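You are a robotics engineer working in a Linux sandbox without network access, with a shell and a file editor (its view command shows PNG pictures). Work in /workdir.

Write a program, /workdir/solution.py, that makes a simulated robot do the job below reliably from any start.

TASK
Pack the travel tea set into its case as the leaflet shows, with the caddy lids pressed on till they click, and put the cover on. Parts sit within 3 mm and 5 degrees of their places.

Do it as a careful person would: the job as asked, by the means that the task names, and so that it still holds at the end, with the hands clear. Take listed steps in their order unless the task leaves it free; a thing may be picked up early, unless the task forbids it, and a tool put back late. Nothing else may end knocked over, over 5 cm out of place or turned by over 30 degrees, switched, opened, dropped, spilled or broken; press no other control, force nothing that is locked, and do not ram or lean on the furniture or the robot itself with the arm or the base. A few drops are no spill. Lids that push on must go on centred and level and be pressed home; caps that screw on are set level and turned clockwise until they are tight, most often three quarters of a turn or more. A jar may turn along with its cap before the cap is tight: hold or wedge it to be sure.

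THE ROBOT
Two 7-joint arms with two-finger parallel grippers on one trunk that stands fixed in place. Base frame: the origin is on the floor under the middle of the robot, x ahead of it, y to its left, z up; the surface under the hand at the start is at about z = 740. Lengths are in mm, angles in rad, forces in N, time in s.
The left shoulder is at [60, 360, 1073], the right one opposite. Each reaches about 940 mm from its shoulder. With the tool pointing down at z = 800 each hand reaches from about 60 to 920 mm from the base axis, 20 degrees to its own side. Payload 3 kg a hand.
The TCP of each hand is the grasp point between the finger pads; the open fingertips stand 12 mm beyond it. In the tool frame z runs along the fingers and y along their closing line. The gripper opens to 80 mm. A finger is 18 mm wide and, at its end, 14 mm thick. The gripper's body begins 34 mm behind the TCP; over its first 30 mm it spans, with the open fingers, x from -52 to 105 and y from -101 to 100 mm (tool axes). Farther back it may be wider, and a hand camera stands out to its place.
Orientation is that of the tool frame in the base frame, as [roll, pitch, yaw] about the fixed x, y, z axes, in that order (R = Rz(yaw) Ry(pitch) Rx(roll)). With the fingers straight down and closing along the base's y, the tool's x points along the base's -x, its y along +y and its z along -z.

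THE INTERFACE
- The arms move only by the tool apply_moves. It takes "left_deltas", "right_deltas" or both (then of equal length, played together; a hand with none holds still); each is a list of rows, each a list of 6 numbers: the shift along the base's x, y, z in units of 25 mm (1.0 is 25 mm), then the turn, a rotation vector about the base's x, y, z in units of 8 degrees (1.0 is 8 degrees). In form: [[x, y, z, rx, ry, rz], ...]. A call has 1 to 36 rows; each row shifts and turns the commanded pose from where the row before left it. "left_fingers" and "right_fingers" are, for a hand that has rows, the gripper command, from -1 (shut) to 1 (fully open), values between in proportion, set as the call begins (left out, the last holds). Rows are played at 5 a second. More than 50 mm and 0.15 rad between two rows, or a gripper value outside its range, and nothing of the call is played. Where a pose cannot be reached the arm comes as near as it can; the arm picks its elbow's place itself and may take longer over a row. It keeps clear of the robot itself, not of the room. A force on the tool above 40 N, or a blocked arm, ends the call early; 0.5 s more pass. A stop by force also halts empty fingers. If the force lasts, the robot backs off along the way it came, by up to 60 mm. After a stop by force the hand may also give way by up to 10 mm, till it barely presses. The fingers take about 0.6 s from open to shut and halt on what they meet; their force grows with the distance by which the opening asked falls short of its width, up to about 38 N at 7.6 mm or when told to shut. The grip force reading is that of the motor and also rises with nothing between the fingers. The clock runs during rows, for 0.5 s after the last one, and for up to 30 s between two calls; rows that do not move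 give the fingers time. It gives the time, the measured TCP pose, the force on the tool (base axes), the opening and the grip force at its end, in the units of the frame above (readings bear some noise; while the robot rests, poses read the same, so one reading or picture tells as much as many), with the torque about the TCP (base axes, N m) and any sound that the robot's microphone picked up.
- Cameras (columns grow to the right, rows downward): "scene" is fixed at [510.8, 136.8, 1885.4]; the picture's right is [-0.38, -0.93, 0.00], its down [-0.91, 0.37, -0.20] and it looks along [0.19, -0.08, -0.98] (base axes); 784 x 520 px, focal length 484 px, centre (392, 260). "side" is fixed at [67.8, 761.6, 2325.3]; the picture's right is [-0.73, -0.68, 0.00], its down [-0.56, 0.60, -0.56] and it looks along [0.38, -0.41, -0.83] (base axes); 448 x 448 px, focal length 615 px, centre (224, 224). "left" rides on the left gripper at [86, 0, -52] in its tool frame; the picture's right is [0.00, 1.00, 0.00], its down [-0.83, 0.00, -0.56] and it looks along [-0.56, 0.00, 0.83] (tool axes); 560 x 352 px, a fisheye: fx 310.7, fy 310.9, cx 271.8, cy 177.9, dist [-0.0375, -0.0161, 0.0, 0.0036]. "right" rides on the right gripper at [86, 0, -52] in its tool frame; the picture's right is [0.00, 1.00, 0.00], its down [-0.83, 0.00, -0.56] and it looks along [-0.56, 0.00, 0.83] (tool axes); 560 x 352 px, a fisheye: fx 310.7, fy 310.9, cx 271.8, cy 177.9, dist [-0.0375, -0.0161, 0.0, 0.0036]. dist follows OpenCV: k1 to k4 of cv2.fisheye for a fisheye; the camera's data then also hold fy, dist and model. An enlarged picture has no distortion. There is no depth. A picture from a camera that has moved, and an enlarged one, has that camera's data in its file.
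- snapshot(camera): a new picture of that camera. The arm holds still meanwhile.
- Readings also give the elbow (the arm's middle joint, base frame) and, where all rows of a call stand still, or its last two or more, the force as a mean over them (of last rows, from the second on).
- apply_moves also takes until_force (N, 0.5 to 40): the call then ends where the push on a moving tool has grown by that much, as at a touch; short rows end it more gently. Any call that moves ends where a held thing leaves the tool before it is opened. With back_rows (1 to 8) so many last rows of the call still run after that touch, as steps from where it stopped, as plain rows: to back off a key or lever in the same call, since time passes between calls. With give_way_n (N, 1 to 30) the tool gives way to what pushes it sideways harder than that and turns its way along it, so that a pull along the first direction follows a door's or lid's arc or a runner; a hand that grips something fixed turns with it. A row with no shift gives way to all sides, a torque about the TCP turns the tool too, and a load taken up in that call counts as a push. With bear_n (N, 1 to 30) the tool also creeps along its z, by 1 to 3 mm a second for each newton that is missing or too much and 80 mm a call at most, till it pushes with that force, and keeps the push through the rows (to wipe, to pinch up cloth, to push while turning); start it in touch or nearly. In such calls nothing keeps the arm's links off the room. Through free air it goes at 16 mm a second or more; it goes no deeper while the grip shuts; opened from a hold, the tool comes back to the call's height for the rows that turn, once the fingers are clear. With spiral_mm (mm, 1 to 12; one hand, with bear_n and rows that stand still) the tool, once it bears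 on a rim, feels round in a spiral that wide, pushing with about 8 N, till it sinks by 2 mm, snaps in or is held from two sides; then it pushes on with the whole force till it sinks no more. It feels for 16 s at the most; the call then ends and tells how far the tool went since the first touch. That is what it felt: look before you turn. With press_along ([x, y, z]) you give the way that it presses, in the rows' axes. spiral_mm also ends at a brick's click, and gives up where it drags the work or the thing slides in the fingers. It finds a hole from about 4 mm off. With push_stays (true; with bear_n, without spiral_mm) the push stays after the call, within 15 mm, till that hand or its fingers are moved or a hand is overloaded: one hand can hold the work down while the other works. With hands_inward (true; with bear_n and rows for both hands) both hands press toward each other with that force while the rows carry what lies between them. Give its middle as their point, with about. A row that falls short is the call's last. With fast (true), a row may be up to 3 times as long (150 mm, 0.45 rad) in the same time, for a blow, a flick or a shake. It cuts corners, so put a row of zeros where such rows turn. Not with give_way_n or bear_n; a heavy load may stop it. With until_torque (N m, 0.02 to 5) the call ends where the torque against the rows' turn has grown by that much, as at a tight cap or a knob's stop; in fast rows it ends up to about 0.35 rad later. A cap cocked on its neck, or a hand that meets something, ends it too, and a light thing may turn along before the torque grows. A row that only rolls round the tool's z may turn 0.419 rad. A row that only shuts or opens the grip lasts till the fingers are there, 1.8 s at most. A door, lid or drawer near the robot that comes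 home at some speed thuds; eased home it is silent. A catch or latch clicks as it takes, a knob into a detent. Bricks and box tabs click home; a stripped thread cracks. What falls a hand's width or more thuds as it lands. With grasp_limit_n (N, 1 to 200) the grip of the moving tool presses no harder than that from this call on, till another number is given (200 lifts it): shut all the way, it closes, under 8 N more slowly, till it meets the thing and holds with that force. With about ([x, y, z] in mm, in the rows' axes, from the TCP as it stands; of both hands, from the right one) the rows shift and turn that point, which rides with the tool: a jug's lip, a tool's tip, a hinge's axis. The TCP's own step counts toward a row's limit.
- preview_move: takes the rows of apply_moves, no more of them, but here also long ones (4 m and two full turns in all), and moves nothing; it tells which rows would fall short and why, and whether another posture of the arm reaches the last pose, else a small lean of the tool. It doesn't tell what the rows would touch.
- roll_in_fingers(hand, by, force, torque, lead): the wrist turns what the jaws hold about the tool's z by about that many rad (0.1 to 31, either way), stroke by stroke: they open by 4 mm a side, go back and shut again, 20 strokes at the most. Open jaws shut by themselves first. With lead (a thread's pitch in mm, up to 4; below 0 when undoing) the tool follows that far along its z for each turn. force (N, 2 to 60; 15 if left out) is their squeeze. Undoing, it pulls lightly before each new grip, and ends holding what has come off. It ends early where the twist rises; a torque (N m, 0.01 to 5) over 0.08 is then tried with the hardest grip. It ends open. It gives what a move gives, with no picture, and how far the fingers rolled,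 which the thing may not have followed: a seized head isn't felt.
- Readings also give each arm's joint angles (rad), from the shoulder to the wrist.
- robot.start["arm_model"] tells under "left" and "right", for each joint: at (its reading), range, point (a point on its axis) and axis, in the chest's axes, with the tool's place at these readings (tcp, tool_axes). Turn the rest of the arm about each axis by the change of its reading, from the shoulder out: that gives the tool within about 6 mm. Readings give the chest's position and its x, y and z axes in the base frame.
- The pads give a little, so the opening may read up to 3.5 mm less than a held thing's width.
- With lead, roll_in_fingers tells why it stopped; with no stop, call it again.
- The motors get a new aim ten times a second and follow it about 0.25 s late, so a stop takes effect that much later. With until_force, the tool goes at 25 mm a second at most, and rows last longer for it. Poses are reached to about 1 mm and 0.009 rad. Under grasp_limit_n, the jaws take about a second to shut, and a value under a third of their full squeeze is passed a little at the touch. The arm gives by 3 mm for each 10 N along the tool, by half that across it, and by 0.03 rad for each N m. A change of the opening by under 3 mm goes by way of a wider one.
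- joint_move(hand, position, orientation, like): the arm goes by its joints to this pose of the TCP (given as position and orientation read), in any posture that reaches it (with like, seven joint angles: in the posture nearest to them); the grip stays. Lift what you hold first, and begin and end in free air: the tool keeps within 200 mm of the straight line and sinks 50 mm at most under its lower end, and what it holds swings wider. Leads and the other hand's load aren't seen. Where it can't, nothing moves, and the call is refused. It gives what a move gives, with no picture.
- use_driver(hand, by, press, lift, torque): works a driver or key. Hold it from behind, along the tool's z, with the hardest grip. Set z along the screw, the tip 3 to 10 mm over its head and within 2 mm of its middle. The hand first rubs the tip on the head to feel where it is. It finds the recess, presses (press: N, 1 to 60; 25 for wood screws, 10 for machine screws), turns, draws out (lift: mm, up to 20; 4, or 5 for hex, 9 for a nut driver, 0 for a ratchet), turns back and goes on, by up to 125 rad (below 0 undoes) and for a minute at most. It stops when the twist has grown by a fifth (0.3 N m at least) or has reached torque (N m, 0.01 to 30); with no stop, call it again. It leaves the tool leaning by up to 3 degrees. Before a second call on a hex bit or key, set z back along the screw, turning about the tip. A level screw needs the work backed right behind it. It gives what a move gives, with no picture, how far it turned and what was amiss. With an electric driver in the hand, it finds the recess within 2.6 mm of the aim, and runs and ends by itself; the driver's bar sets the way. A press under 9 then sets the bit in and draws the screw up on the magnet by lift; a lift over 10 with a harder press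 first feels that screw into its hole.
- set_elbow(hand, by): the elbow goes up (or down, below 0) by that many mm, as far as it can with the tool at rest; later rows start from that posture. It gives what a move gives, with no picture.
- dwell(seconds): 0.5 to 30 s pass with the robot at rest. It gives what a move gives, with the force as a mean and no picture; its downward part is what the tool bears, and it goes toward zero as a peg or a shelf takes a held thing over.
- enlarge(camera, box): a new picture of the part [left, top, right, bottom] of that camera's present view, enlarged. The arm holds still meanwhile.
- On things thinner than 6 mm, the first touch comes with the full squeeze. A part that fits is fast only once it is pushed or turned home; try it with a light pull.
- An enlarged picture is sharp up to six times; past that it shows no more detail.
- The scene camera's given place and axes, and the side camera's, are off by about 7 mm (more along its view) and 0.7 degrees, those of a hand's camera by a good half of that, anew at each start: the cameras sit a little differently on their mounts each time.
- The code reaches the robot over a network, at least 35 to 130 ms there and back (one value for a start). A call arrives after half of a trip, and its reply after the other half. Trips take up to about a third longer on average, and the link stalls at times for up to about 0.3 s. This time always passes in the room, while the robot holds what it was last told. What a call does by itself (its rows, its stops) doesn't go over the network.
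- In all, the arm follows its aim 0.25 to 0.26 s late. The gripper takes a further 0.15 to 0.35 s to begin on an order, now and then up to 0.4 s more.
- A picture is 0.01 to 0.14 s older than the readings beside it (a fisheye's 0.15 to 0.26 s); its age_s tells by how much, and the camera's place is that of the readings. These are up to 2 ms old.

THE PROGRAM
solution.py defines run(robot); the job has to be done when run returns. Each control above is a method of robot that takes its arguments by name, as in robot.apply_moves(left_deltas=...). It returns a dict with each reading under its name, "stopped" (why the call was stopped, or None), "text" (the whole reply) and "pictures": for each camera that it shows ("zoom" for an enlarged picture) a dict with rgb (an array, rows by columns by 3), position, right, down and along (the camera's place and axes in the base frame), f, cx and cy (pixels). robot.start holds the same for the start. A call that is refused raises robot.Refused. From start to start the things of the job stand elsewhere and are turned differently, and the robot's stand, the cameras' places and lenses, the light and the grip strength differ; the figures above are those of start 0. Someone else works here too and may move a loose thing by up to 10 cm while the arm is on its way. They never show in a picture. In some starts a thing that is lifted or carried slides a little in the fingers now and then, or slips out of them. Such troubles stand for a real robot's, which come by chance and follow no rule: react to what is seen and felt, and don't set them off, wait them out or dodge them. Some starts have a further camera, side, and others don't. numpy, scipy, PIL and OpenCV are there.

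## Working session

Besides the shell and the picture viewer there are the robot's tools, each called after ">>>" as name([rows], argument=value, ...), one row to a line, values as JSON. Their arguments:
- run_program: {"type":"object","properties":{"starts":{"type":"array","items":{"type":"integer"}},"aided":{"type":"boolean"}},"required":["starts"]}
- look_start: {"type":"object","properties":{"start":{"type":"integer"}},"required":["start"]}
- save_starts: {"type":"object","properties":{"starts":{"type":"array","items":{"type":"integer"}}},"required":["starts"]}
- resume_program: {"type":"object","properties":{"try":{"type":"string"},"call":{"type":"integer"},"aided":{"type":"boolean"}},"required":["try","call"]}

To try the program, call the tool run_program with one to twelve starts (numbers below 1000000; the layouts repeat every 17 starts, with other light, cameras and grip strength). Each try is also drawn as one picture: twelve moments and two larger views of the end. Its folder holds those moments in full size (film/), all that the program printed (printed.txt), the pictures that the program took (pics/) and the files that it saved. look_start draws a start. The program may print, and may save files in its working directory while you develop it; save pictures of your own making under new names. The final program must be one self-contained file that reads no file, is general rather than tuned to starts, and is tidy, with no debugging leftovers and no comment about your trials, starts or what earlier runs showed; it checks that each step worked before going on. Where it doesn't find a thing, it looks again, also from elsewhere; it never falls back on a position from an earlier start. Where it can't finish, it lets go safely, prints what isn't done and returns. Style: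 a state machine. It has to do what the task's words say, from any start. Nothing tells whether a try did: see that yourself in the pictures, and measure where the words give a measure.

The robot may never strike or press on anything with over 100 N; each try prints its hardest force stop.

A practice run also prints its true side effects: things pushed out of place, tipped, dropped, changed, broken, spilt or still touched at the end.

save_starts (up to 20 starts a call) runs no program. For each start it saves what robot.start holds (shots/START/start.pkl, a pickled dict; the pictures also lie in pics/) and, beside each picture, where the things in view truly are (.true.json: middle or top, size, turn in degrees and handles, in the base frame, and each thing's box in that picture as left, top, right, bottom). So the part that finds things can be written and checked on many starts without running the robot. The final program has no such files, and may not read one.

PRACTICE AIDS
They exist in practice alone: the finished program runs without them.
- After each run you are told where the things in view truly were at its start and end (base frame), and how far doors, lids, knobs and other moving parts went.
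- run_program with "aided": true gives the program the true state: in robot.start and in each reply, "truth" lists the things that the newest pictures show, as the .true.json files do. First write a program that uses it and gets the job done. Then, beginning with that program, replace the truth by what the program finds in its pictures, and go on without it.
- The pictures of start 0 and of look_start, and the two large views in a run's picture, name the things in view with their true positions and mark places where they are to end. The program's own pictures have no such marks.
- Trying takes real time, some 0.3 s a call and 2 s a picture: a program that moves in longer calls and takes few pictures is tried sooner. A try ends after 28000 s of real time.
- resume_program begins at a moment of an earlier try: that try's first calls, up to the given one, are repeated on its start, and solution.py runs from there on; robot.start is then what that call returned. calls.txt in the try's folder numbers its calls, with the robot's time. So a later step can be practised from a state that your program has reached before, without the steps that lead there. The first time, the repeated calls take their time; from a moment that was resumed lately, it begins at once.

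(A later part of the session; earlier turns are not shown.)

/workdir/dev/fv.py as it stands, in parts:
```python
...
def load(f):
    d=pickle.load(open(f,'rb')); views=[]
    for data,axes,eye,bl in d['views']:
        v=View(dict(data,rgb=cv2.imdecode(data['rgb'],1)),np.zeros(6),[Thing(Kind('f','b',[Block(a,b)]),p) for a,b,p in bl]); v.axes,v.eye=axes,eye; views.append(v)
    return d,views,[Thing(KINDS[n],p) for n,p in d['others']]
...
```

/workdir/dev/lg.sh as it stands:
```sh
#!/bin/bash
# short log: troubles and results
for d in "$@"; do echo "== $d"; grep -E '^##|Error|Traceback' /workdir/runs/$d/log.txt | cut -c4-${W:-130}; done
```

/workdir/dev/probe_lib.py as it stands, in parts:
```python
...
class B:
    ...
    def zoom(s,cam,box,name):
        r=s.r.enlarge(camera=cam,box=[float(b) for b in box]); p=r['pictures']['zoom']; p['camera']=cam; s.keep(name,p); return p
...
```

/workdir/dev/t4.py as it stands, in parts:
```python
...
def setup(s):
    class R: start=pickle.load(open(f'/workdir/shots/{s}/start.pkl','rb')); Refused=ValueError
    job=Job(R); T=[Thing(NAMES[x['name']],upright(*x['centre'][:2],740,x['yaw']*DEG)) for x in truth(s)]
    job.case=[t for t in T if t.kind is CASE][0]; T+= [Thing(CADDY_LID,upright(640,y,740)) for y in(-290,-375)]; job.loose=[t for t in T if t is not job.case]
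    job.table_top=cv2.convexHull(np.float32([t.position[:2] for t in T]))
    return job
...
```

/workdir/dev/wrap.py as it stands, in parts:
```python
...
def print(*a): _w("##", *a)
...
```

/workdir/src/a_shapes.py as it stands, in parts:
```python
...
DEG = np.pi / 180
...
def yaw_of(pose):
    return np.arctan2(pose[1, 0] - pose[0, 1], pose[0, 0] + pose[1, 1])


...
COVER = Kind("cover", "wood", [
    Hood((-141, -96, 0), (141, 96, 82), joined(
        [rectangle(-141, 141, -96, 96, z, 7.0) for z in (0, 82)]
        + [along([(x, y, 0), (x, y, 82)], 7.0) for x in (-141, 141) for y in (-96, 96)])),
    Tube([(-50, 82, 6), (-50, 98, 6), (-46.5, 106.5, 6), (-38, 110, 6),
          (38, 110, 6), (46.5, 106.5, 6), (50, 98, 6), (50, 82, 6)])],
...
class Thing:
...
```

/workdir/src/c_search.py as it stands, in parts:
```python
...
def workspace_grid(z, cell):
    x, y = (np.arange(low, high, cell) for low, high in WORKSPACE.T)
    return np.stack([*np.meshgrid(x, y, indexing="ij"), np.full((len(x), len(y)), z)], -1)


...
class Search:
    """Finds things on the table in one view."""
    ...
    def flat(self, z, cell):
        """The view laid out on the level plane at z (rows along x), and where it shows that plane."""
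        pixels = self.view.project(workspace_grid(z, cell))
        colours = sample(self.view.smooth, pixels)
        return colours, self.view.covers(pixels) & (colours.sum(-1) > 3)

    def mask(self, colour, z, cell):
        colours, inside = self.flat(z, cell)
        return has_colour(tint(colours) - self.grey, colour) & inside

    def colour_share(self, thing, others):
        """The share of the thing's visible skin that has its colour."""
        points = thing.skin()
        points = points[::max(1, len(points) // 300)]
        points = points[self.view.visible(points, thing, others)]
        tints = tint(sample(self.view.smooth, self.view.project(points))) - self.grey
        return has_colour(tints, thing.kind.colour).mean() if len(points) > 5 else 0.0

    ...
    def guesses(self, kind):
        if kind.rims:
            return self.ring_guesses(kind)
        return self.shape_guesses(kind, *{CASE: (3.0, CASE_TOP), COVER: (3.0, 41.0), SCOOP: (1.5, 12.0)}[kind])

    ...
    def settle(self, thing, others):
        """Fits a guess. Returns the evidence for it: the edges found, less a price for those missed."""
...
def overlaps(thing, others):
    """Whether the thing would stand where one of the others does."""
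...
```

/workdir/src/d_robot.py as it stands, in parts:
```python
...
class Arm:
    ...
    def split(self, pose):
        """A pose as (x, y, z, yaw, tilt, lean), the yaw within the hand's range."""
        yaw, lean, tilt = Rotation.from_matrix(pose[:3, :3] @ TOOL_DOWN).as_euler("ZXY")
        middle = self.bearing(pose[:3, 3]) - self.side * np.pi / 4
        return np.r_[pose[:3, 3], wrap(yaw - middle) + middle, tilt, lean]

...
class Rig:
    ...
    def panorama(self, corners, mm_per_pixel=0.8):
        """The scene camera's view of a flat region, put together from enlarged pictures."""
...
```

```bash
cd /workdir; W=170 dev/lg.sh 013_start0 013_start1 013_start2 | paste -sd'|' | cut -c1-2600; grep -n -A14 'APPROACH cover' runs/013_start0/log.txt | head -24| cut -c1-230; tail -12 runs/013_start1/log.txt | cut -c1-200
```

```text
== 013_start0|scoop short 0.0|scoop [-0.9 -0.6  0. ] 0.0 -180.0 0.76|lower cup 1 short -0.1|lower cup 1 [-1.   1.5 -0. ] 0.0 82.4 0.77|lower cup 2 short 0.4|lower cup 2 [ 0.  -0.9  0. ] 0.0 75.1 0.8|lower cup 3 short -0.1|lower cup 3 [ 0.9 -0.8  0. ] 0.0 22.5 0.81|upper cup 1 short -0.3|upper cup 1 [-0.9  1.5  0. ] 0.0 67.4 0.77|upper cup 2 short -0.1|upper cup 2 [-0.2  0.8  0. ] 0.0 67.4 0.74|upper cup 3 short -1.1|upper cup 3 [0.1 0.2 0. ] 0.0 60.1 0.83|blue caddy short -0.5|blue caddy [ 0.9 -0.1  0. ] 0.0 104.9 0.83|red caddy short -0.0|red caddy [-0.6 -0.3  0. ] 0.0 90.0 0.86|lid of the blue caddy short -0.6|lid of the blue caddy [ 0.4  0.3 -0. ] 0.0 97.6 0.78|lid of the red caddy short -0.3|lid of the red caddy [-0.9 -0.1 -0. ] 0.0 104.9 0.81|pitcher short -0.4|pitcher [ 0.5 -0.5  0. ] 0.0 -2.6 0.8|teapot short 0.0|teapot [ 0.3 -0.3 -0. ] 0.0 -1.2 0.67|strainer short -0.5|strainer [ 1.  -0.5 -0. ] 0.0 119.9 0.9|infuser short 0.5|infuser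 [ 1.3 -1.5  0. ] 0.0 97.6 0.74|teapot lid short -0.1|teapot lid [ 2.2 -2.5  0. ] 0.0 74.9 0.91|approach: the cover is not where it was|choose: no way to take the cover|== 013_start1|survey: not found: cover|== 013_start2|calibrate: the right camera's views of the case do not agree
496:APPROACH cover
497-  c302 t636.4 r n19 d[-424.8 -437.   154.2] -> [ 409.8 -430.2 1032.7] ytl[ 0.  -0.5  0.1] F[-0.9  0.9 -0.8] w79.8 g0.0 {'right_fingers': 1.0}  
498-  c303 t643.3 l n23 d[ 512.9 -179.2 -132.7] -> [923.8 250.  899.5] ytl[-89.9  -0.1  29.9] F[-0.4 -0.4  0.2] w40.5 g0.1 {'left_fingers': 0.02499999999999991}  
499-  f091_approach_cover c304 ok=False m0.66 at[925.1 249.6 740.2] yaw90.02 lean0.0 moved[0. 0. 0.] [0. 0. 0.]
500-## approach: the cover is not where it was
501-RECOVER cover
502-  c305 t645.4 l n5 d[ 0.  0. 50.] -> [923.9 250.1 950.3] ytl[-89.9  -0.2  29.9] F[-0.7 -0.5 -0.5] w40.5 g0.2 {'left_fingers': 0.02499999999999991}  
503-SURVEY cover
504-  c306 t650.5 l n21 d[-513.9  179.8   82.8] -> [ 409.9  430.1 1034.6] ytl[-0.2  0.1  0.3] F[ 0.6 -0.1 -0.8] w79.7 g0.0 {'left_fingers': 1.0}  
505-  cover [1005.8  238.8  740.2] 90 m0.67
506-CHOOSE cover
507-## choose: no way to take the cover
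508-RECOVER 
509-FINISH 
  c17 t47.6 l n19 d[-336.5  390.3  244.8] -> [ 408.5  429.4 1031. ] ytl[-0.1 -0.2  0.1] F[0.2 0.8 0. ] w80.2 g0.0 {'left_fingers': 1.0}  
  c18 t51.4 r n16 d[239.6 388.3 -88.2] -> [648.8 -42.3 943.6] ytl[-17.   -7.9   0.1] F[ 0.6  0.6 -0.3] w80.0 g0.1   
  c20 t55.2 r n15 d[ 57.8 -95.6  -8.5] -> [ 706.8 -138.3  935.7] ytl[ 32.8   0.  -22.2] F[-0.6 -0.3  0.6] w80.0 g0.1   
  c22 t57.9 r n10 d[-41.5  63.9  -0.6] -> [665.6 -73.9 936.1] ytl[33.1 -0.2 21.9] F[ 0.3  0.2 -0.1] w80.0 g0.0   
  c24 t62.9 r n21 d[ 62.8 -67.2  -1.6] -> [ 728.2 -141.4  932.1] ytl[113.3   0.2 -13.7] F[ 0.4  0.5 -0.8] w80.0 g0.0   
  c26 t67.5 r n19 d[ 11.5  71.1 -11. ] -> [739.7 -71.  922. ] ytl[182.7  18.2  -0.1] F[ 0.9 -0.3  0. ] w80.0 g0.1   
  c28 t77.6 r n34 d[-329.7 -358.9  111.1] -> [ 409.2 -430.2 1033.3] ytl[ 0.5 -0.3  0.2] F[-1.2  0.1  0.1] w80.0 g0.1 {'right_fingers': 1.0}  
  case [741.33, -70.16, 740.3] -90.04656075491116 {'scene': [-0.45, 3.62, 5.55, 0.01, 0.1, -0.46], 'left': [-1.08, -3.23, -3.75, -0.25, 0.35, -0.12], 'right': [3.23, -1.67, 1.13, 0.22, -0.03, 0.22]}
SURVEY 
## survey: not found: cover
RECOVER 
FINISH 
```

View /workdir/runs/013_start0/film.png

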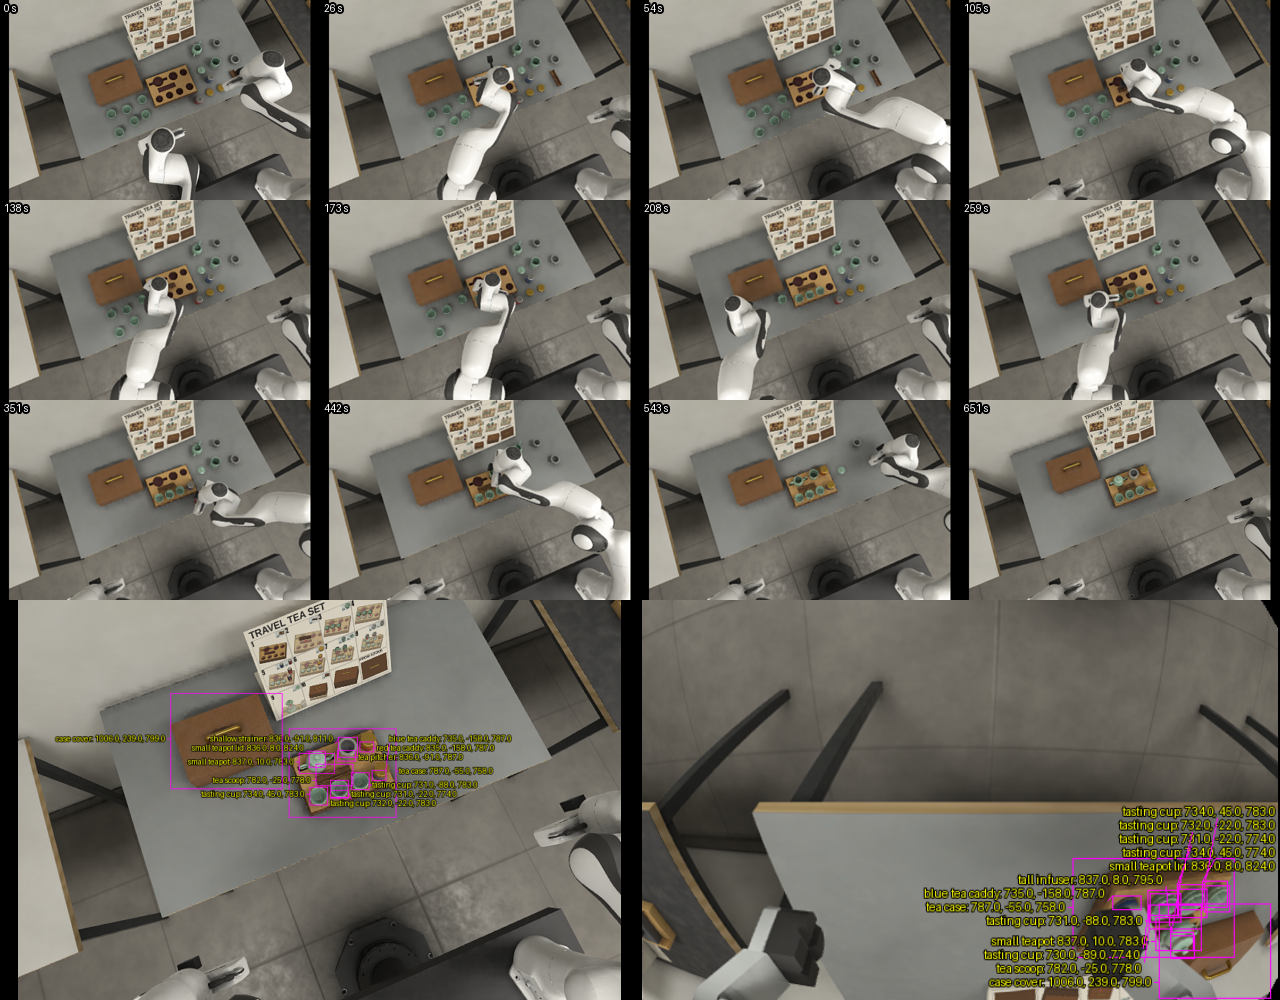

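```bash
cd /workdir; for d in 011_start0 011_start2 013_start0 013_start1 013_start2; do echo $d $(stat -c %y runs/$d/pics/$(ls runs/$d/pics | head -1) | cut -c12-19) $(ls -l --time-style=+%T runs/$d/*.pkl 2>/dev/null| awk '{print $6}' | sort | sed -n '1p;$p') $(stat -c %y runs/$d/log.txt | cut -c12-19); done; grep -h -o 'free\[.*' runs/013_start0/log.txt > /dev/null; grep -E 'f[0-9]+_(carry|verify)' runs/013_start0/log.txt | grep -v _case | sed -E 's/ c[0-9]+ ok=True//; s/at\[.*moved/mv/' | cut -c3-130
```

```text
011_start0 00:00:00 17:24:35 17:33:09 17:50:25
011_start2 00:00:00 17:24:33 17:36:07 17:36:25
013_start0 00:00:00 18:24:56 18:37:17 18:37:30
013_start1 00:00:00 18:24:42
013_start2 00:00:00 18:24:20
f002_carry_scoop m0.73 mv[-0.6  0.1 -0. ] [-0.  0. -0.] free[ 0.2  0.1 -0.3] [-0.1 -1.1 -0. ] m0.73>0.77
f005_verify_scoop m0.76 mv[-0.6  0.5  0. ] [ 0.  0. -0.] free[-0.2  0.2 -0.4] [0.3 0.8 0.1] m0.76>0.69
f007_carry_cup m0.84 mv[ 0.2 -0.5  0. ] [-0. -0. -0.] free[-0.2  0.4  0.5] [-0.1 -0.1 -0. ] m0.84>0.83
f010_verify_cup m0.77 mv[1.  0.9 0. ] [-0. -0. -0.] free[-0.3  0.7  0.8] [ 0.3 -0.  -0. ] m0.77>0.81
f012_carry_cup m0.81 mv[-0.5 -0.4 -0. ] [-0.  0.  0.] free[-0.3 -0.4 -0. ] [-0.7  0.7  0. ] m0.81>0.83
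f015_verify_cup m0.80 mv[-0.6  0.4  0. ] [-0. -0. -0.] free[-0.4  0.3  0.7] [ 0.  0. -0.] m0.80>0.83
f017_carry_cup m0.78 mv[-0.3  0.8 -0. ] [ 0. -0. -0.] free[ 0.3 -0.7 -0.7] [ 0.5 -0.6 -0. ] m0.78>0.86
f020_verify_cup m0.81 mv[-0.4 -0.7  0. ] [-0.  0. -0.] free[0.2 0.5 0.6] [-0.1 -0.  -0. ] m0.81>0.84
f022_carry_cup m0.83 mv[-0.1 -0.   0. ] [-0.  0. -0.] free[-0.4  0.8  0.8] [0.1 0.1 0. ] m0.83>0.80
f024_carry_cup m0.71 mv[-0.3 -0.3  0. ] [-0.  0. -0.] free[ 0.1 -0.5  1.1] [-1.6 -0.4  0. ] m0.71>0.75
f026_verify_cup m0.77 mv[ 0.3 -0.6  0. ] [-0. -0. -0.] free[-0.3  0.8  0.8] [ 0.4  0.1 -0. ] m0.77>0.78
f028_carry_cup m0.74 mv[-0.7 -0.6  0. ] [0. 0. 0.] free[ 0.1 -0.2 -0.7] [0.6 0.3 0. ] m0.74>0.73
f030_carry_cup m0.76 mv[0.1 0.3 0. ] [-0. -0. -0.] free[ 4.8 -2.6 -2.5] [-2.  -5.4 -0.1] m0.76>0.82
f032_verify_cup m0.74 mv[ 0.6 -0.1  0. ] [-0. -0. -0.] free[-0.3  0.7  0.9] [0.4 0.  0. ] m0.74>0.84
f034_carry_cup m0.86 mv[ 1.  -0.2 -1.3] [0.8 0.6 0. ] free[ 0.8 -0.9 -1.3] [0.8 0.6 0. ] m0.72>0.86
f036_carry_cup m0.65 mv[ 0.1  0.2 -0. ] [0. 0. 0.] free[ 1.6  0.2 -1.3] [ 1.5 -1.1 -0. ] m0.65>0.74
f038_verify_cup m0.83 mv[0.6 0.6 0. ] [-0. -0. -0.] free[-0.5  0.5  0.6] [-0.1  0.1 -0. ] m0.83>0.84
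f040_carry_blue_caddy m0.93 mv[ 0.5 -0.3  0. ] [-0.  0.  0.] free[-0.5 -0.3  0.2] [-0.   0.4  0. ] m0.93>0.89
f043_verify_blue_caddy m0.83 mv[-0.8 -0.9 -0. ] [-0.  0.  0.] free[-0.1  0.2 -0.6] [-0.1  0.4 -0. ] m0.83>0.90
f045_carry_red_caddy m0.90 mv[-0.2 -0.6 -0. ] [-0.  0. -0.] free[-0.3 -0.1 -0. ] [-0.1  0.4 -0. ] m0.90>0.89
f048_verify_red_caddy m0.86 mv[-0.4  0.4 -0. ] [-0.  0.  0.] free[-0.1  0.1 -0. ] [0.1 0.1 0. ] m0.86>0.83
f050_carry_caddy_lid m0.87 mv[0.3 0.1 0. ] [0. 0. 0.] free[-0.2  0.   0.2] [0.6 0.4 0. ] m0.87>0.86
f052_carry_blue_caddy m0.82 mv[ 0.5  1.4 -0. ] [0. 0. 0.] free[ 0.6  1.2 -0.7] [ 0.9 -0.2  0. ] m0.82>0.85
f054_verify_caddy_lid m0.78 mv[ 0.   0.3 -0. ] [-0.  0.  0.] free[-0.2  0.   0. ] [ 0.4  0.9 -0. ] m0.78>0.85
f056_carry_caddy_lid m0.90 mv[ 0.2  1.1 -0. ] [-0.  0. -0.] free[-0.2 -0.2  0.1] [-0.4  0.4 -0. ] m0.90>0.90
f058_carry_red_caddy m0.71 mv[-0.1  0.2 -0. ] [0. 0. 0.] free[ 0.1 -0.2 -1.6] [-1.1  0.7 -0. ] m0.71>0.76
f060_verify_caddy_lid m0.81 mv[-0.2  0.1 -0. ] [-0.  0.  0.] free[ 0.1  0.3 -0.6] [ 4.  -1.9 -0. ] m0.81>0.73
f062_carry_pitcher m0.80 mv[ 0.3  0.4 -0. ] [-0.   0.   2.6] free[-0.1 -0.2 -0.1] [-0.3  0.2 -0. ] m0.80>0.82
f065_verify_pitcher m0.80 mv[-1.1 -1.  -0. ] [-0.   0.  -2.5] free[ 0.3  0.6 -0.5] [ 0.1 -0.1  0.1] m0.80>0.86
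f067_verify_teapot m0.71 mv[ 0.9 -0.1 -0. ] [-0.   0.   0.4] free[-0.2  0.6 -1.1] [ 0.6  0.3 -0.1] m0.71>0.92
f069_carry_teapot m0.79 mv[ 0.6  0.2 -0. ] [0.  0.  1.1] free[ 0.2  0.1 -0.3] [-0.1  0.   0.8] m0.79>0.83
f072_verify_teapot m0.67 mv[-0.8 -0.  -0. ] [-0.   0.  -1.2] free[ 1.   0.4 -0.6] [ 0.4 -1.1  0.4] m0.67>0.77
f074_carry_strainer m0.84 mv[0.1 0.2 0. ] [ 0. -0.  0.] free[-0.5 -0.6  0.3] [-0.2  0.2 -0. ] m0.84>0.84
f076_carry_pitcher m0.84 mv[-0.6  0.1 -0. ] [ 0. -0. -2.] free[ 0.1 -0.4 -2.2] [-1.5  0.7  0. ] m0.84>0.87
f078_verify_strainer m0.90 mv[-0.1 -0.7 -0. ] [-0.  0.  0.] free[ 0.2  0.2 -0.3] [-0.1 -0.1  0. ] m0.90>0.87
f080_carry_infuser m0.82 mv[ 0.   0.4 -0. ] [-0. -0.  0.] free[-0.7 -0.1 -0.7] [-0.2  0.7 -0. ] m0.82>0.89
f082_carry_teapot m0.89 mv[-1.  -0.5 -0. ] [ 0.   0.  -0.5] free[-0.5  0.2 -1.5] [0.2 0.5 0.1] m0.89>0.91
f084_verify_infuser m0.74 mv[-0.2 -0.9  0. ] [-0.  0. -0.] free[-2.1 -0.1 -1.2] [-0.   2.4 -0. ] m0.74>0.88
f086_carry_teapot_lid m0.91 mv[ 0.6 -0.5  0. ] [-0. -0. -0.] free[-0.3 -0.5  0.5] [ 0.  -0.7 -0. ] m0.91>0.87
f088_carry_infuser m0.90 mv[-0.4 -0.4  0. ] [-0. -0. -0.] free[-0.9 -0.8  0.5] [-0.3  0.4 -0. ] m0.90>0.91
f090_verify_teapot_lid m0.91 mv[-1.  -0.4  0. ] [ 0. -0. -0.] free[-0.2 -0.2  0.2] [-0.   0.1 -0. ] m0.91>0.91
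```

```bash
cd /workdir; ls runs/013_start1/pics | tail -9 | paste -sd' '; cat runs/013_start1/pics/$(ls runs/013_start1/pics | tail -2 | head -1) | tr -d ' \n' | cut -c1-400; cat > tmp/d5.py <<'E'
exec(open('/workdir/dev/t4.py').read().split('\nif __name__')[0])
from PIL import Image
fs=sorted(glob.glob('/workdir/runs/013_start1/pics/*zoom.json'))[-4:]
job=setup(1); rig=job.rig; it=iter(fs)
def en(cam,lo,hi):
    f=next(it); d=json.load(open(f)); d={k:np.array(v) if isinstance(v,list) else v for k,v in d.items()}; d['rgb']=np.array(Image.open(f[:-4]+'png').convert('RGB')); return d
rig._enlarge=en; rig.mounts['scene']=np.r_[-0.45, 3.62, 5.55, np.array([0.01, 0.1, -0.46])*DEG]
v=rig.panorama(workspace_grid(740,20.).reshape(-1,3)); S=Search(v,740.3)
for g in S.guesses(COVER):
    t=Thing(COVER,g); print(t.position,yaw_of(g)/DEG,overlaps(t,[job.case])); e=S.settle(t,[job.case]); print(e,t.position,t.match,t.edges_seen,S.colour_share(t,[job.case]))
cv2.imwrite('/workdir/tmp/a.png',np.hstack([S.flat(781,1.5)[0][...,::-1],np.dstack([S.mask('wood',781,1.5)*255]*3)])[::-1,::-1])
E
python tmp/d5.py
```

```text
034_zoom.png 037_zoom.json 037_zoom.png 038_zoom.json 038_zoom.png 039_zoom.json 039_zoom.png 040_zoom.json 040_zoom.png
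{"position":[694.7,116.6,1927.6],"right":[1.0,0.0,0.0036],"down":[-0.0001,-0.9996,0.027],"along":[0.0036,-0.027,-0.9996],"f":1483.4,"cx":179.5,"cy":-430.1,"age_s":0.105}
[923.  303.  740.3] 84.99999667351618 False
0.0 [918.2 297.  740.3] 0.6442964673042297 343 0.6602870813397129
[887.  249.  740.3] 0.0 False
-0.0 [870.8 254.1 740.3] 0.3455888330936432 343 0.4246575342465753[ WARN:0@3.045] global loadsave.cpp:1063 imwrite_ Unsupported depth image for selected encoder is fallbacked to CV_8U.
```

```bash
cd /workdir && ls && wc -l src/*.py dev/*.py && cat mk.sh && cat src/a_shapes.py
```

```text
__pycache__
dev
mk.sh
pics
runs
shots
solution.py
src
start0
tmp
   423 src/a_shapes.py
   212 src/b_vision.py
   140 src/c_search.py
   213 src/d_robot.py
   156 src/e_plan.py
   446 src/f_job.py
    40 dev/calib0.py
    15 dev/calib1.py
    27 dev/calib2.py
     7 dev/chk_posture.py
    14 dev/col.py
    26 dev/drv1.py
    22 dev/drv2.py
    18 dev/drv3.py
    22 dev/fk0.py
    24 dev/fv.py
    13 dev/mont.py
     8 dev/p1.py
    46 dev/probe_lib.py
    29 dev/rect.py
    26 dev/rect2.py
     6 dev/t1.py
    28 dev/t2.py
    16 dev/t3.py
    26 dev/t4.py
    19 dev/t5.py
    39 dev/tune.py
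    29 dev/vis0.py
    57 dev/wrap.py
  2147 total
#!/bin/bash
cd /workdir; cat src/*.py ${1:+dev/$1.py} ${2:+dev/$2.py} > solution.py; python -m py_compile solution.py && wc -l solution.py
"""Packs the travel tea set into its case in the leaflet's order and puts the cover on.

Lengths are in mm and angles in rad. A pose is a 4 x 4 matrix in the base frame.
Every thing has a 3-D model that is fitted to the edges in the pictures.
"""
from dataclasses import dataclass
from enum import Enum, auto
from functools import cached_property
from itertools import islice

import cv2
import numpy as np
from scipy.optimize import least_squares, linear_sum_assignment
from scipy.spatial.transform import Rotation

DEG = np.pi / 180
UP = np.array([0.0, 0.0, 1.0])


# ---------------------------------------------------------------- poses

def rot(vector):
    return Rotation.from_rotvec(vector).as_matrix()


def rotvec(matrix):
    return Rotation.from_matrix(matrix).as_rotvec()


def make_pose(position=(0, 0, 0), matrix=np.eye(3)):
    pose = np.eye(4)
    pose[:3, :3], pose[:3, 3] = matrix, position
    return pose


def upright(x, y, z, yaw=0.0):
    return make_pose((x, y, z), rot(UP * yaw))


def shifted(pose, shift):
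    return make_pose(pose[:3, 3] + shift, pose[:3, :3])


def nudged(pose, step):
    """The pose shifted by step[:3] and turned about its own origin by step[3:] (base axes)."""
    return make_pose(pose[:3, 3] + step[:3], rot(step[3:]) @ pose[:3, :3])


def difference(pose, origin):
    """The step that nudges origin onto pose."""
    return np.r_[pose[:3, 3] - origin[:3, 3], rotvec(pose[:3, :3] @ origin[:3, :3].T)]


def inverse(pose):
    return np.linalg.inv(pose)


def carry(pose, points):
    return points @ pose[:3, :3].T + pose[:3, 3]


def norm(vectors):
    return np.linalg.norm(vectors, axis=-1)


def unit(vectors):
    return vectors / (norm(vectors)[..., None] + 1e-12)


def wrap(angle, period=2 * np.pi):
    return (angle + period / 2) % period - period / 2


def yaw_of(pose):
    return np.arctan2(pose[1, 0] - pose[0, 1], pose[0, 0] + pose[1, 1])


def lean_of(pose):
    return np.arccos(np.clip(pose[2, 2], -1, 1))


def heading(angle):
    return np.stack([np.cos(angle), np.sin(angle), np.zeros_like(angle)], -1)


def along(corners, spacing):
    """Evenly spread points on a polyline, with their tangents."""
    corners = np.asarray(corners, float)
    points, tangents = [], []
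    for a, b in zip(corners[:-1], corners[1:]):
        count = max(1, round(norm(b - a) / spacing))
        points.append(a + (np.arange(count)[:, None] + 0.5) / count * (b - a))
        tangents.append(np.tile(unit(b - a), (count, 1)))
    return np.vstack(points), np.vstack(tangents)


def joined(pairs):
    return tuple(np.vstack(column) for column in zip(*pairs))


def circle(x, y, z, radius, spacing):
    angle = np.linspace(0, 2 * np.pi, max(12, round(2 * np.pi * radius / spacing)), endpoint=False)
    return radius * heading(angle) + (x, y, z), heading(angle + np.pi / 2)


def rectangle(x0, x1, y0, y1, z, spacing):
    return along([(x0, y0, z), (x1, y0, z), (x1, y1, z), (x0, y1, z), (x0, y0, z)], spacing)


# ---------------------------------------------------------------- solids
# A solid gives its signed distance, points on its skin, and the edges seen from an eye point.

class Section:
    """A polygon with a table of its signed distances."""
    CELL, MARGIN = 0.25, 6.0

    def __init__(self, corners):
        self.corners = np.array(corners, float)
        self.low = self.corners.min(0) - self.MARGIN
        self.high = self.corners.max(0) + self.MARGIN
        columns, rows = np.rint((self.high - self.low) / self.CELL).astype(int) + 1
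        mask = np.zeros((rows, columns), np.uint8)
        cv2.fillPoly(mask, [np.rint((self.corners - self.low) / self.CELL).astype(np.int32)], 1)
        outside, inside = (cv2.distanceTransform(m, cv2.DIST_L2, 5) for m in (1 - mask, mask))
        self.table = (outside - np.maximum(inside - 1, 0)) * self.CELL

    def distance(self, a, b):
        ca, cb = np.clip(a, self.low[0], self.high[0]), np.clip(b, self.low[1], self.high[1])
        rows = np.rint((cb - self.low[1]) / self.CELL).astype(int)
        columns = np.rint((ca - self.low[0]) / self.CELL).astype(int)
        return self.table[rows, columns] + np.maximum(abs(a - ca), abs(b - cb))


class Lathe:
    """A profile of (radius, height) turned about z; it starts and ends on the axis, from below."""

    def __init__(self, profile, creases):
        self.profile, self.creases = np.array(profile, float), creases
        self.section = Section(np.vstack([self.profile, self.profile[::-1] * (-1, 1)]))
        self.normals = unit(np.diff(self.profile, axis=0))[:, ::-1] * (1, -1)

    def distance(self, points):
        return self.section.distance(np.hypot(points[..., 0], points[..., 1]), points[..., 2])

    def skin(self, spacing):
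        rings = np.vstack([along(self.profile, spacing)[0], self.profile[1:-1]])
        return np.vstack([circle(0, 0, z, r, spacing)[0] for r, z in rings])

    def edges(self, eye):
        found = []
        for i, (r, z) in enumerate(self.profile[1:-1], 1):
            points, tangents = circle(0, 0, z, r, 2.5)
            sight = eye - points
            outward = (sight[:, :2] * points[:, :2]).sum(1) / r
            below, above = (nr * outward + nz * sight[:, 2] > 0 for nr, nz in self.normals[i - 1:i + 1])
            keep = (below != above) | (below & (i in self.creases))
            found.append((points[keep], tangents[keep]))
        for (r0, z0), (r1, z1), (nr, nz) in zip(self.profile, self.profile[1:], self.normals):
            cosine = (nr * r0 + nz * (z0 - eye[2])) / (nr * np.hypot(eye[0], eye[1]) + 1e-9)
            if abs(cosine) < 1 and abs(z1 - z0) > 2.5:
                for angle in np.arctan2(eye[1], eye[0]) + np.arccos(cosine) * np.array([-1, 1]):
                    found.append(along([r0 * heading(angle) + UP * z0, r1 * heading(angle) + UP * z1], 2.5))
        return joined(found)


class LippedLathe(Lathe):
    """A lathe whose rim is drawn out to a pouring lip toward +x."""

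    def _drawn_out(self, points, sign=1):
        angle = np.arctan2(points[..., 1], points[..., 0])
        share = np.clip(1 + (points[..., 2] - self.profile[:, 1].max()) / 18, 0, 1)
        return points + sign * (4.3 * share * np.exp(-(angle / 0.19) ** 2))[..., None] * heading(angle)

    def distance(self, points):
        return super().distance(self._drawn_out(points, -1))

    def skin(self, spacing):
        return self._drawn_out(super().skin(spacing))

    def edges(self, eye):
        points, tangents = super().edges(eye)
        return self._drawn_out(points), unit(self._drawn_out(points + 0.1 * tangents) - self._drawn_out(points))


class Tube:
    """A round bar along knots of (x, z, radius) in the plane y = 0."""

    def __init__(self, knots):
        self.knots = np.array([(x, 0, z, r) for x, z, r in knots], float)

    def distance(self, points):
        nearest = np.inf
        for a, b in zip(self.knots, self.knots[1:]):
            run = b[:3] - a[:3]
            share = np.clip((points - a[:3]) @ run / (run @ run), 0, 1)
            gap = norm(points - a[:3] - share[..., None] * run) - a[3] - share * (b[3] - a[3])
            nearest = np.minimum(nearest, gap)
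        return nearest

    def skin(self, spacing):
        spine, tangents = along(self.knots, spacing)
        across = np.cross(unit(tangents[:, :3]), (0, 1, 0))
        angles = np.arange(0, 2 * np.pi, min(spacing / self.knots[:, 3].max(), 1.0))
        return np.vstack([spine[:, :3] + spine[:, 3:] * (np.cos(a) * across + (0, np.sin(a), 0)) for a in angles])

    def edges(self, eye):
        spine, tangents = along(self.knots, 2.0)
        middle, radius, tangents = spine[:, :3], spine[:, 3:], unit(tangents[:, :3])
        side = np.cross(tangents, unit(eye - middle))
        keep = norm(side) > 0.4
        return joined([((middle + sign * radius * unit(side))[keep], tangents[keep]) for sign in (-1, 1)])


class Bar:
    """A section of (y, z) drawn out along x."""

    def __init__(self, corners, half_length, creases):
        self.section, self.half = Section(corners), half_length
        self.ring = np.array(corners + corners[:1], float)
        lines = [along([(-half_length, *corners[i]), (half_length, *corners[i])], 5.0) for i in creases]
        ends = [along(np.c_[np.full(len(self.ring), x), self.ring], 2.0) for x in (-half_length, half_length)]
        self.lines = joined(lines + ends)

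    def distance(self, points):
        return np.maximum(self.section.distance(points[..., 1], points[..., 2]), abs(points[..., 0]) - self.half)

    def skin(self, spacing):
        ring = np.vstack([along(self.ring, spacing)[0], self.ring])
        places = np.linspace(-self.half, self.half, round(2 * self.half / spacing) + 1)
        return np.vstack([np.c_[np.full(len(ring), x), ring] for x in places])

    def edges(self, eye):
        return self.lines


class Block:
    """A box between two corners, with the edges that are to be looked for."""

    def __init__(self, low, high, lines=(np.empty((0, 3)), np.empty((0, 3)))):
        self.low, self.high, self.lines = np.minimum(low, high), np.maximum(low, high), lines

    def distance(self, points):
        return np.maximum(self.low - points, points - self.high).max(-1)

    def skin(self, spacing):
        ticks = [np.linspace(a, b, int(np.ceil((b - a) / spacing)) + 1) for a, b in zip(self.low, self.high)]
        faces = [[t[[0, -1]] if i == k else t for i, t in enumerate(ticks)] for k in range(3)]
        return np.vstack([np.stack(np.meshgrid(*face), -1).reshape(-1, 3) for face in faces])

    def edges(self, eye):
        return self.lines


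class Hood(Block):
    """A box that is open below."""

    def skin(self, spacing):
        points = super().skin(spacing)
        return points[(points[:, 2] > self.low[2]) | (abs(points[:, :2]) == self.high[:2]).any(1)]


# ---------------------------------------------------------------- the tea set

CASE_TOP, CASE_RIM, POCKET_FLOOR, SLOT_FLOOR = 36.0, 26.0, 18.0, 29.0
POCKETS = {"cup 1": (-98, -56, 22), "cup 2": (-32, -56, 22), "cup 3": (34, -56, 22),
           "blue": (103, -50, 23), "red": (103, 50, 23), "pitcher": (34, 50, 28), "teapot": (-66, 50, 33)}
SCOOP_SLOT, TEAPOT_SLOT = (-86, 26, -20, 10), (-126, -6, 41, 59)


def depth_in_pockets(points):
    """How far points of the case's frame lie inside the outline of a pocket (below 0: outside all)."""
    x, y = points[..., 0], points[..., 1]
    depths = [r - np.hypot(x - px, y - py) for px, py, r in POCKETS.values()]
    depths += [np.minimum.reduce([x - x0, x1 - x, y - y0, y1 - y]) for x0, x1, y0, y1 in (SCOOP_SLOT, TEAPOT_SLOT)]
    return np.max(depths, 0)


class Insert(Block):
    """The case's cork insert with its pockets."""

    def __init__(self):
        outlines = [circle(x, y, CASE_TOP, r, 5.0) for x, y, r in POCKETS.values()]
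        outlines += [rectangle(*box, CASE_TOP, 5.0) for box in (SCOOP_SLOT, TEAPOT_SLOT, (-135, 135, -90, 90))]
        points, tangents = joined(outlines)
        keep = depth_in_pockets(points) < 0.1
        super().__init__((-135, -90, POCKET_FLOOR), (135, 90, CASE_TOP), (points[keep], tangents[keep]))

    def distance(self, points):
        return np.maximum(super().distance(points), depth_in_pockets(points))

    def skin(self, spacing):
        points = super().skin(spacing)
        return points[depth_in_pockets(points) < 0]


@dataclass(eq=False)
class Kind:
    """A sort of thing. Its frame stands in the middle of its foot, z up."""
    name: str
    colour: str
    solids: list
    period: float = 0.0     # the turn about z after which it looks the same; 0 for a round thing
    rims: tuple = ()        # (radius, height) of the circles that it shows from above
    width: float = 0.0      # between the pads
    grips: tuple = ()       # (height of the fingertips, offset of the pads from its axis, cost)
    tugs: tuple = ()        # like grips, but good only for sliding it along the table
    spread: float = 5.0     # by how much the fingers open to leave it
    across: bool = False    # the pads must close along its y
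    squeeze: float = 20.0

    def distance(self, points):
        return np.min([solid.distance(points) for solid in self.solids], 0)

    def edges(self, eye):
        return joined([solid.edges(eye) for solid in self.solids])

    @cached_property
    def fine_skin(self):
        return np.vstack([solid.skin(1.3) for solid in self.solids])

    @cached_property
    def skin(self):
        spacing = 4.0 if self.radius < 100 else 12.0
        return np.vstack([solid.skin(spacing) for solid in self.solids])

    @cached_property
    def radius(self):
        return max(norm(solid.skin(6.0)[:, :2]).max() for solid in self.solids)

    @cached_property
    def height(self):
        return max(solid.skin(6.0)[:, 2].max() for solid in self.solids)


def caddy(colour):
    body = Lathe([(0, 0), (20, 0), (22, 2), (22, 50), (20, 50), (20, 57.3), (18.4, 59), (0, 59)], (4,))
    return Kind(colour + " caddy", colour, [body], rims=((20, 57.3),), width=44,
                grips=((30, 0, 0), (37, 0, 1)))


CASE = Kind("case", "cork", [Insert(), Block((-141, -96, 0), (141, 96, POCKET_FLOOR))]
            + [Block((x, -96, 0), (x * 141 / 135, 96, CASE_RIM)) for x in (-135, 135)]
            + [Block((-141, y, 0), (141, y * 96 / 90, CASE_RIM)) for y in (-90, 90)], 2 * np.pi)
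COVER = Kind("cover", "wood", [
    Hood((-141, -96, 0), (141, 96, 82), joined(
        [rectangle(-141, 141, -96, 96, z, 7.0) for z in (0, 82)]
        + [along([(x, y, 0), (x, y, 82)], 7.0) for x in (-141, 141) for y in (-96, 96)])),
    Tube([(-50, 82, 6), (-50, 98, 6), (-46.5, 106.5, 6), (-38, 110, 6),
          (38, 110, 6), (46.5, 106.5, 6), (50, 98, 6), (50, 82, 6)])],
    np.pi, width=12, grips=((101, 0, 0),), spread=20.0, across=True, squeeze=200.0)
SCOOP = Kind("scoop", "wood", [
    Bar([(-8.7, 0), (8.7, 0), (14, 5.4), (14, 17.8), (11, 17.8), (11, 7.7), (7.3, 3.4), (-7.3, 3.4), (-11, 7.7),
         (-11, 17.8), (-14, 17.8), (-14, 5.4)], 55, (2, 3, 4, 9, 10, 11))],
    np.pi, width=28, across=True,
    grips=((11, 0, 0), (12.5, 0, 1), (11, 12, 0.5), (11, 24, 1.2), (11, 34, 2.2), (11, 44, 4)))
CUP = Kind("cup", "green", [
    Lathe([(0, 0), (12.1, 0), (13.3, 1), (26.3, 30.9), (25.7, 32), (24.3, 32), (23.9, 31.1), (13.9, 9.3), (0, 9.3)],
          (7,))],
    rims=((26.3, 31.5),), width=53, grips=((23, 0, 0), (25, 0, 1)))
BLUE_CADDY, RED_CADDY = caddy("blue"), caddy("red")
CADDY_LID = Kind("caddy lid", "gold", [
    Lathe([(0, 9.5), (20.3, 9.5), (20.3, 0), (23, 0), (23, 12.2), (21.5, 14.4), (0, 14.4)], (5,))],
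    rims=((23, 12.2),), width=46, grips=((2.5, 0, 0), (4, 0, 1)), squeeze=30.0)
PITCHER = Kind("pitcher", "green", [
    LippedLathe([(0, 0), (24, 0), (27, 2.8), (27, 57.1), (26.3, 58), (24.5, 58), (24, 57.1), (24, 5.2), (0, 5.2)],
                (7,))],
    2 * np.pi, rims=((27, 57.5), (24.3, 57.5)), width=54, grips=((30, 0, 0), (38, 0, 1)))
TEAPOT = Kind("teapot", "green", [
    Lathe([(0, 0), (22.6, 0), (32, 13.2), (32, 33.2), (24.4, 49.5), (21.6, 50), (29.5, 33), (29.5, 14), (21, 3),
           (0, 3)], (5,)),
    Tube([(-30, 36.1, 3.3), (-44, 39.1, 3.3), (-51, 37.3, 3.3), (-54.3, 31, 3.3), (-53.8, 23, 3.3), (-49.1, 16.5, 3.3),
          (-32, 14.4, 3.3)]),
    Tube([(32, 21, 6.2), (42, 25.4, 6), (45.4, 28.6, 5.6), (53, 44.5, 3.7)])],
    2 * np.pi, rims=((21.7, 50),), width=64, squeeze=30.0,
    grips=((22.5, 0, 0), (25, 0, 1), (22.5, 5, 1.5), (27, 0, 3), (13, 0, 0), (13, 6, 1)),
    tugs=((10, 16, 1), (10, 22, 2), (15, 22, 3), (10, 25, 4), (15, 25, 5), (10, 28, 7)))
STRAINER = Kind("strainer", "steel", [
    Lathe([(0, 0), (14.5, 0), (23, 13), (23, 17.6), (28.7, 17.6), (28.7, 26.6), (21, 26.6), (21, 14), (13.4, 2.4),
           (0, 2.4)], (4, 5, 6, 8))],
    rims=((28.7, 26.6), (21, 26.6)), width=57.6, grips=((16, 0, 0), (19.5, 0, 1)))
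INFUSER = Kind("infuser", "steel", [
    Lathe([(0, 0), (16.5, 0), (20, 5), (20, 34.3), (24.1, 34.3), (24.1, 43.3), (17.8, 43.3), (17.8, 2), (0, 2)],
          (4, 5, 6))],
    rims=((24.1, 43.3), (17.8, 43.3)), width=48.2, grips=((35.5, 0, 0), (37, 0, 1)))
TEAPOT_LID = Kind("teapot lid", "green", [
    Lathe([(0, 0), (15, 0), (16.5, 2), (16.5, 6), (24.3, 6), (24.3, 8.8), (6, 14.5), (7, 17), (7, 24.4), (5.8, 25.6),
           (0, 25.6)], ())],
    rims=((24.3, 7.5),), width=14, grips=((16.5, 0, 0), (18, 0, 1)))


@dataclass(eq=False)
class Thing:
    kind: Kind
    pose: np.ndarray
    match: float = 0.0      # the share of its edges that the last fit found
    edges_seen: int = 0     # how many points of its edges that fit had in view

    @property
    def position(self):
        return self.pose[:3, 3]

    @property
    def middle(self):
        return carry(self.pose, UP * self.kind.height / 2)

    def distance(self, points):
        return self.kind.distance(carry(inverse(self.pose), points))

    def skin(self):
        return carry(self.pose, self.kind.skin)


def fingers(opening):
    """Both fingers in the tool frame, each as a pad and two steps of its shank."""
    half = opening / 2
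    steps = ((9, 0, 14.5, 12, -6), (10, 0, 21, -6, -14), (11, 0, 26.5, -14, -34))
    return [Block((-x, side * (half + inner), z0), (x, side * (half + outer), z1))
            for side in (-1, 1) for x, inner, outer, z0, z1 in steps]


HAND_BODY = [Block((-19, -103, -34), (19, 103, -60)), Block((-26, -103, -60), (26, 103, -105)),
             Block((-52, -17, -43), (-27, 17, -86)), Block((26, -16, -70), (76, 16, -100)),
             Block((74, -16, -46), (109, 16, -85)), Block((-48, -48, -105), (48, 48, -200))]
```

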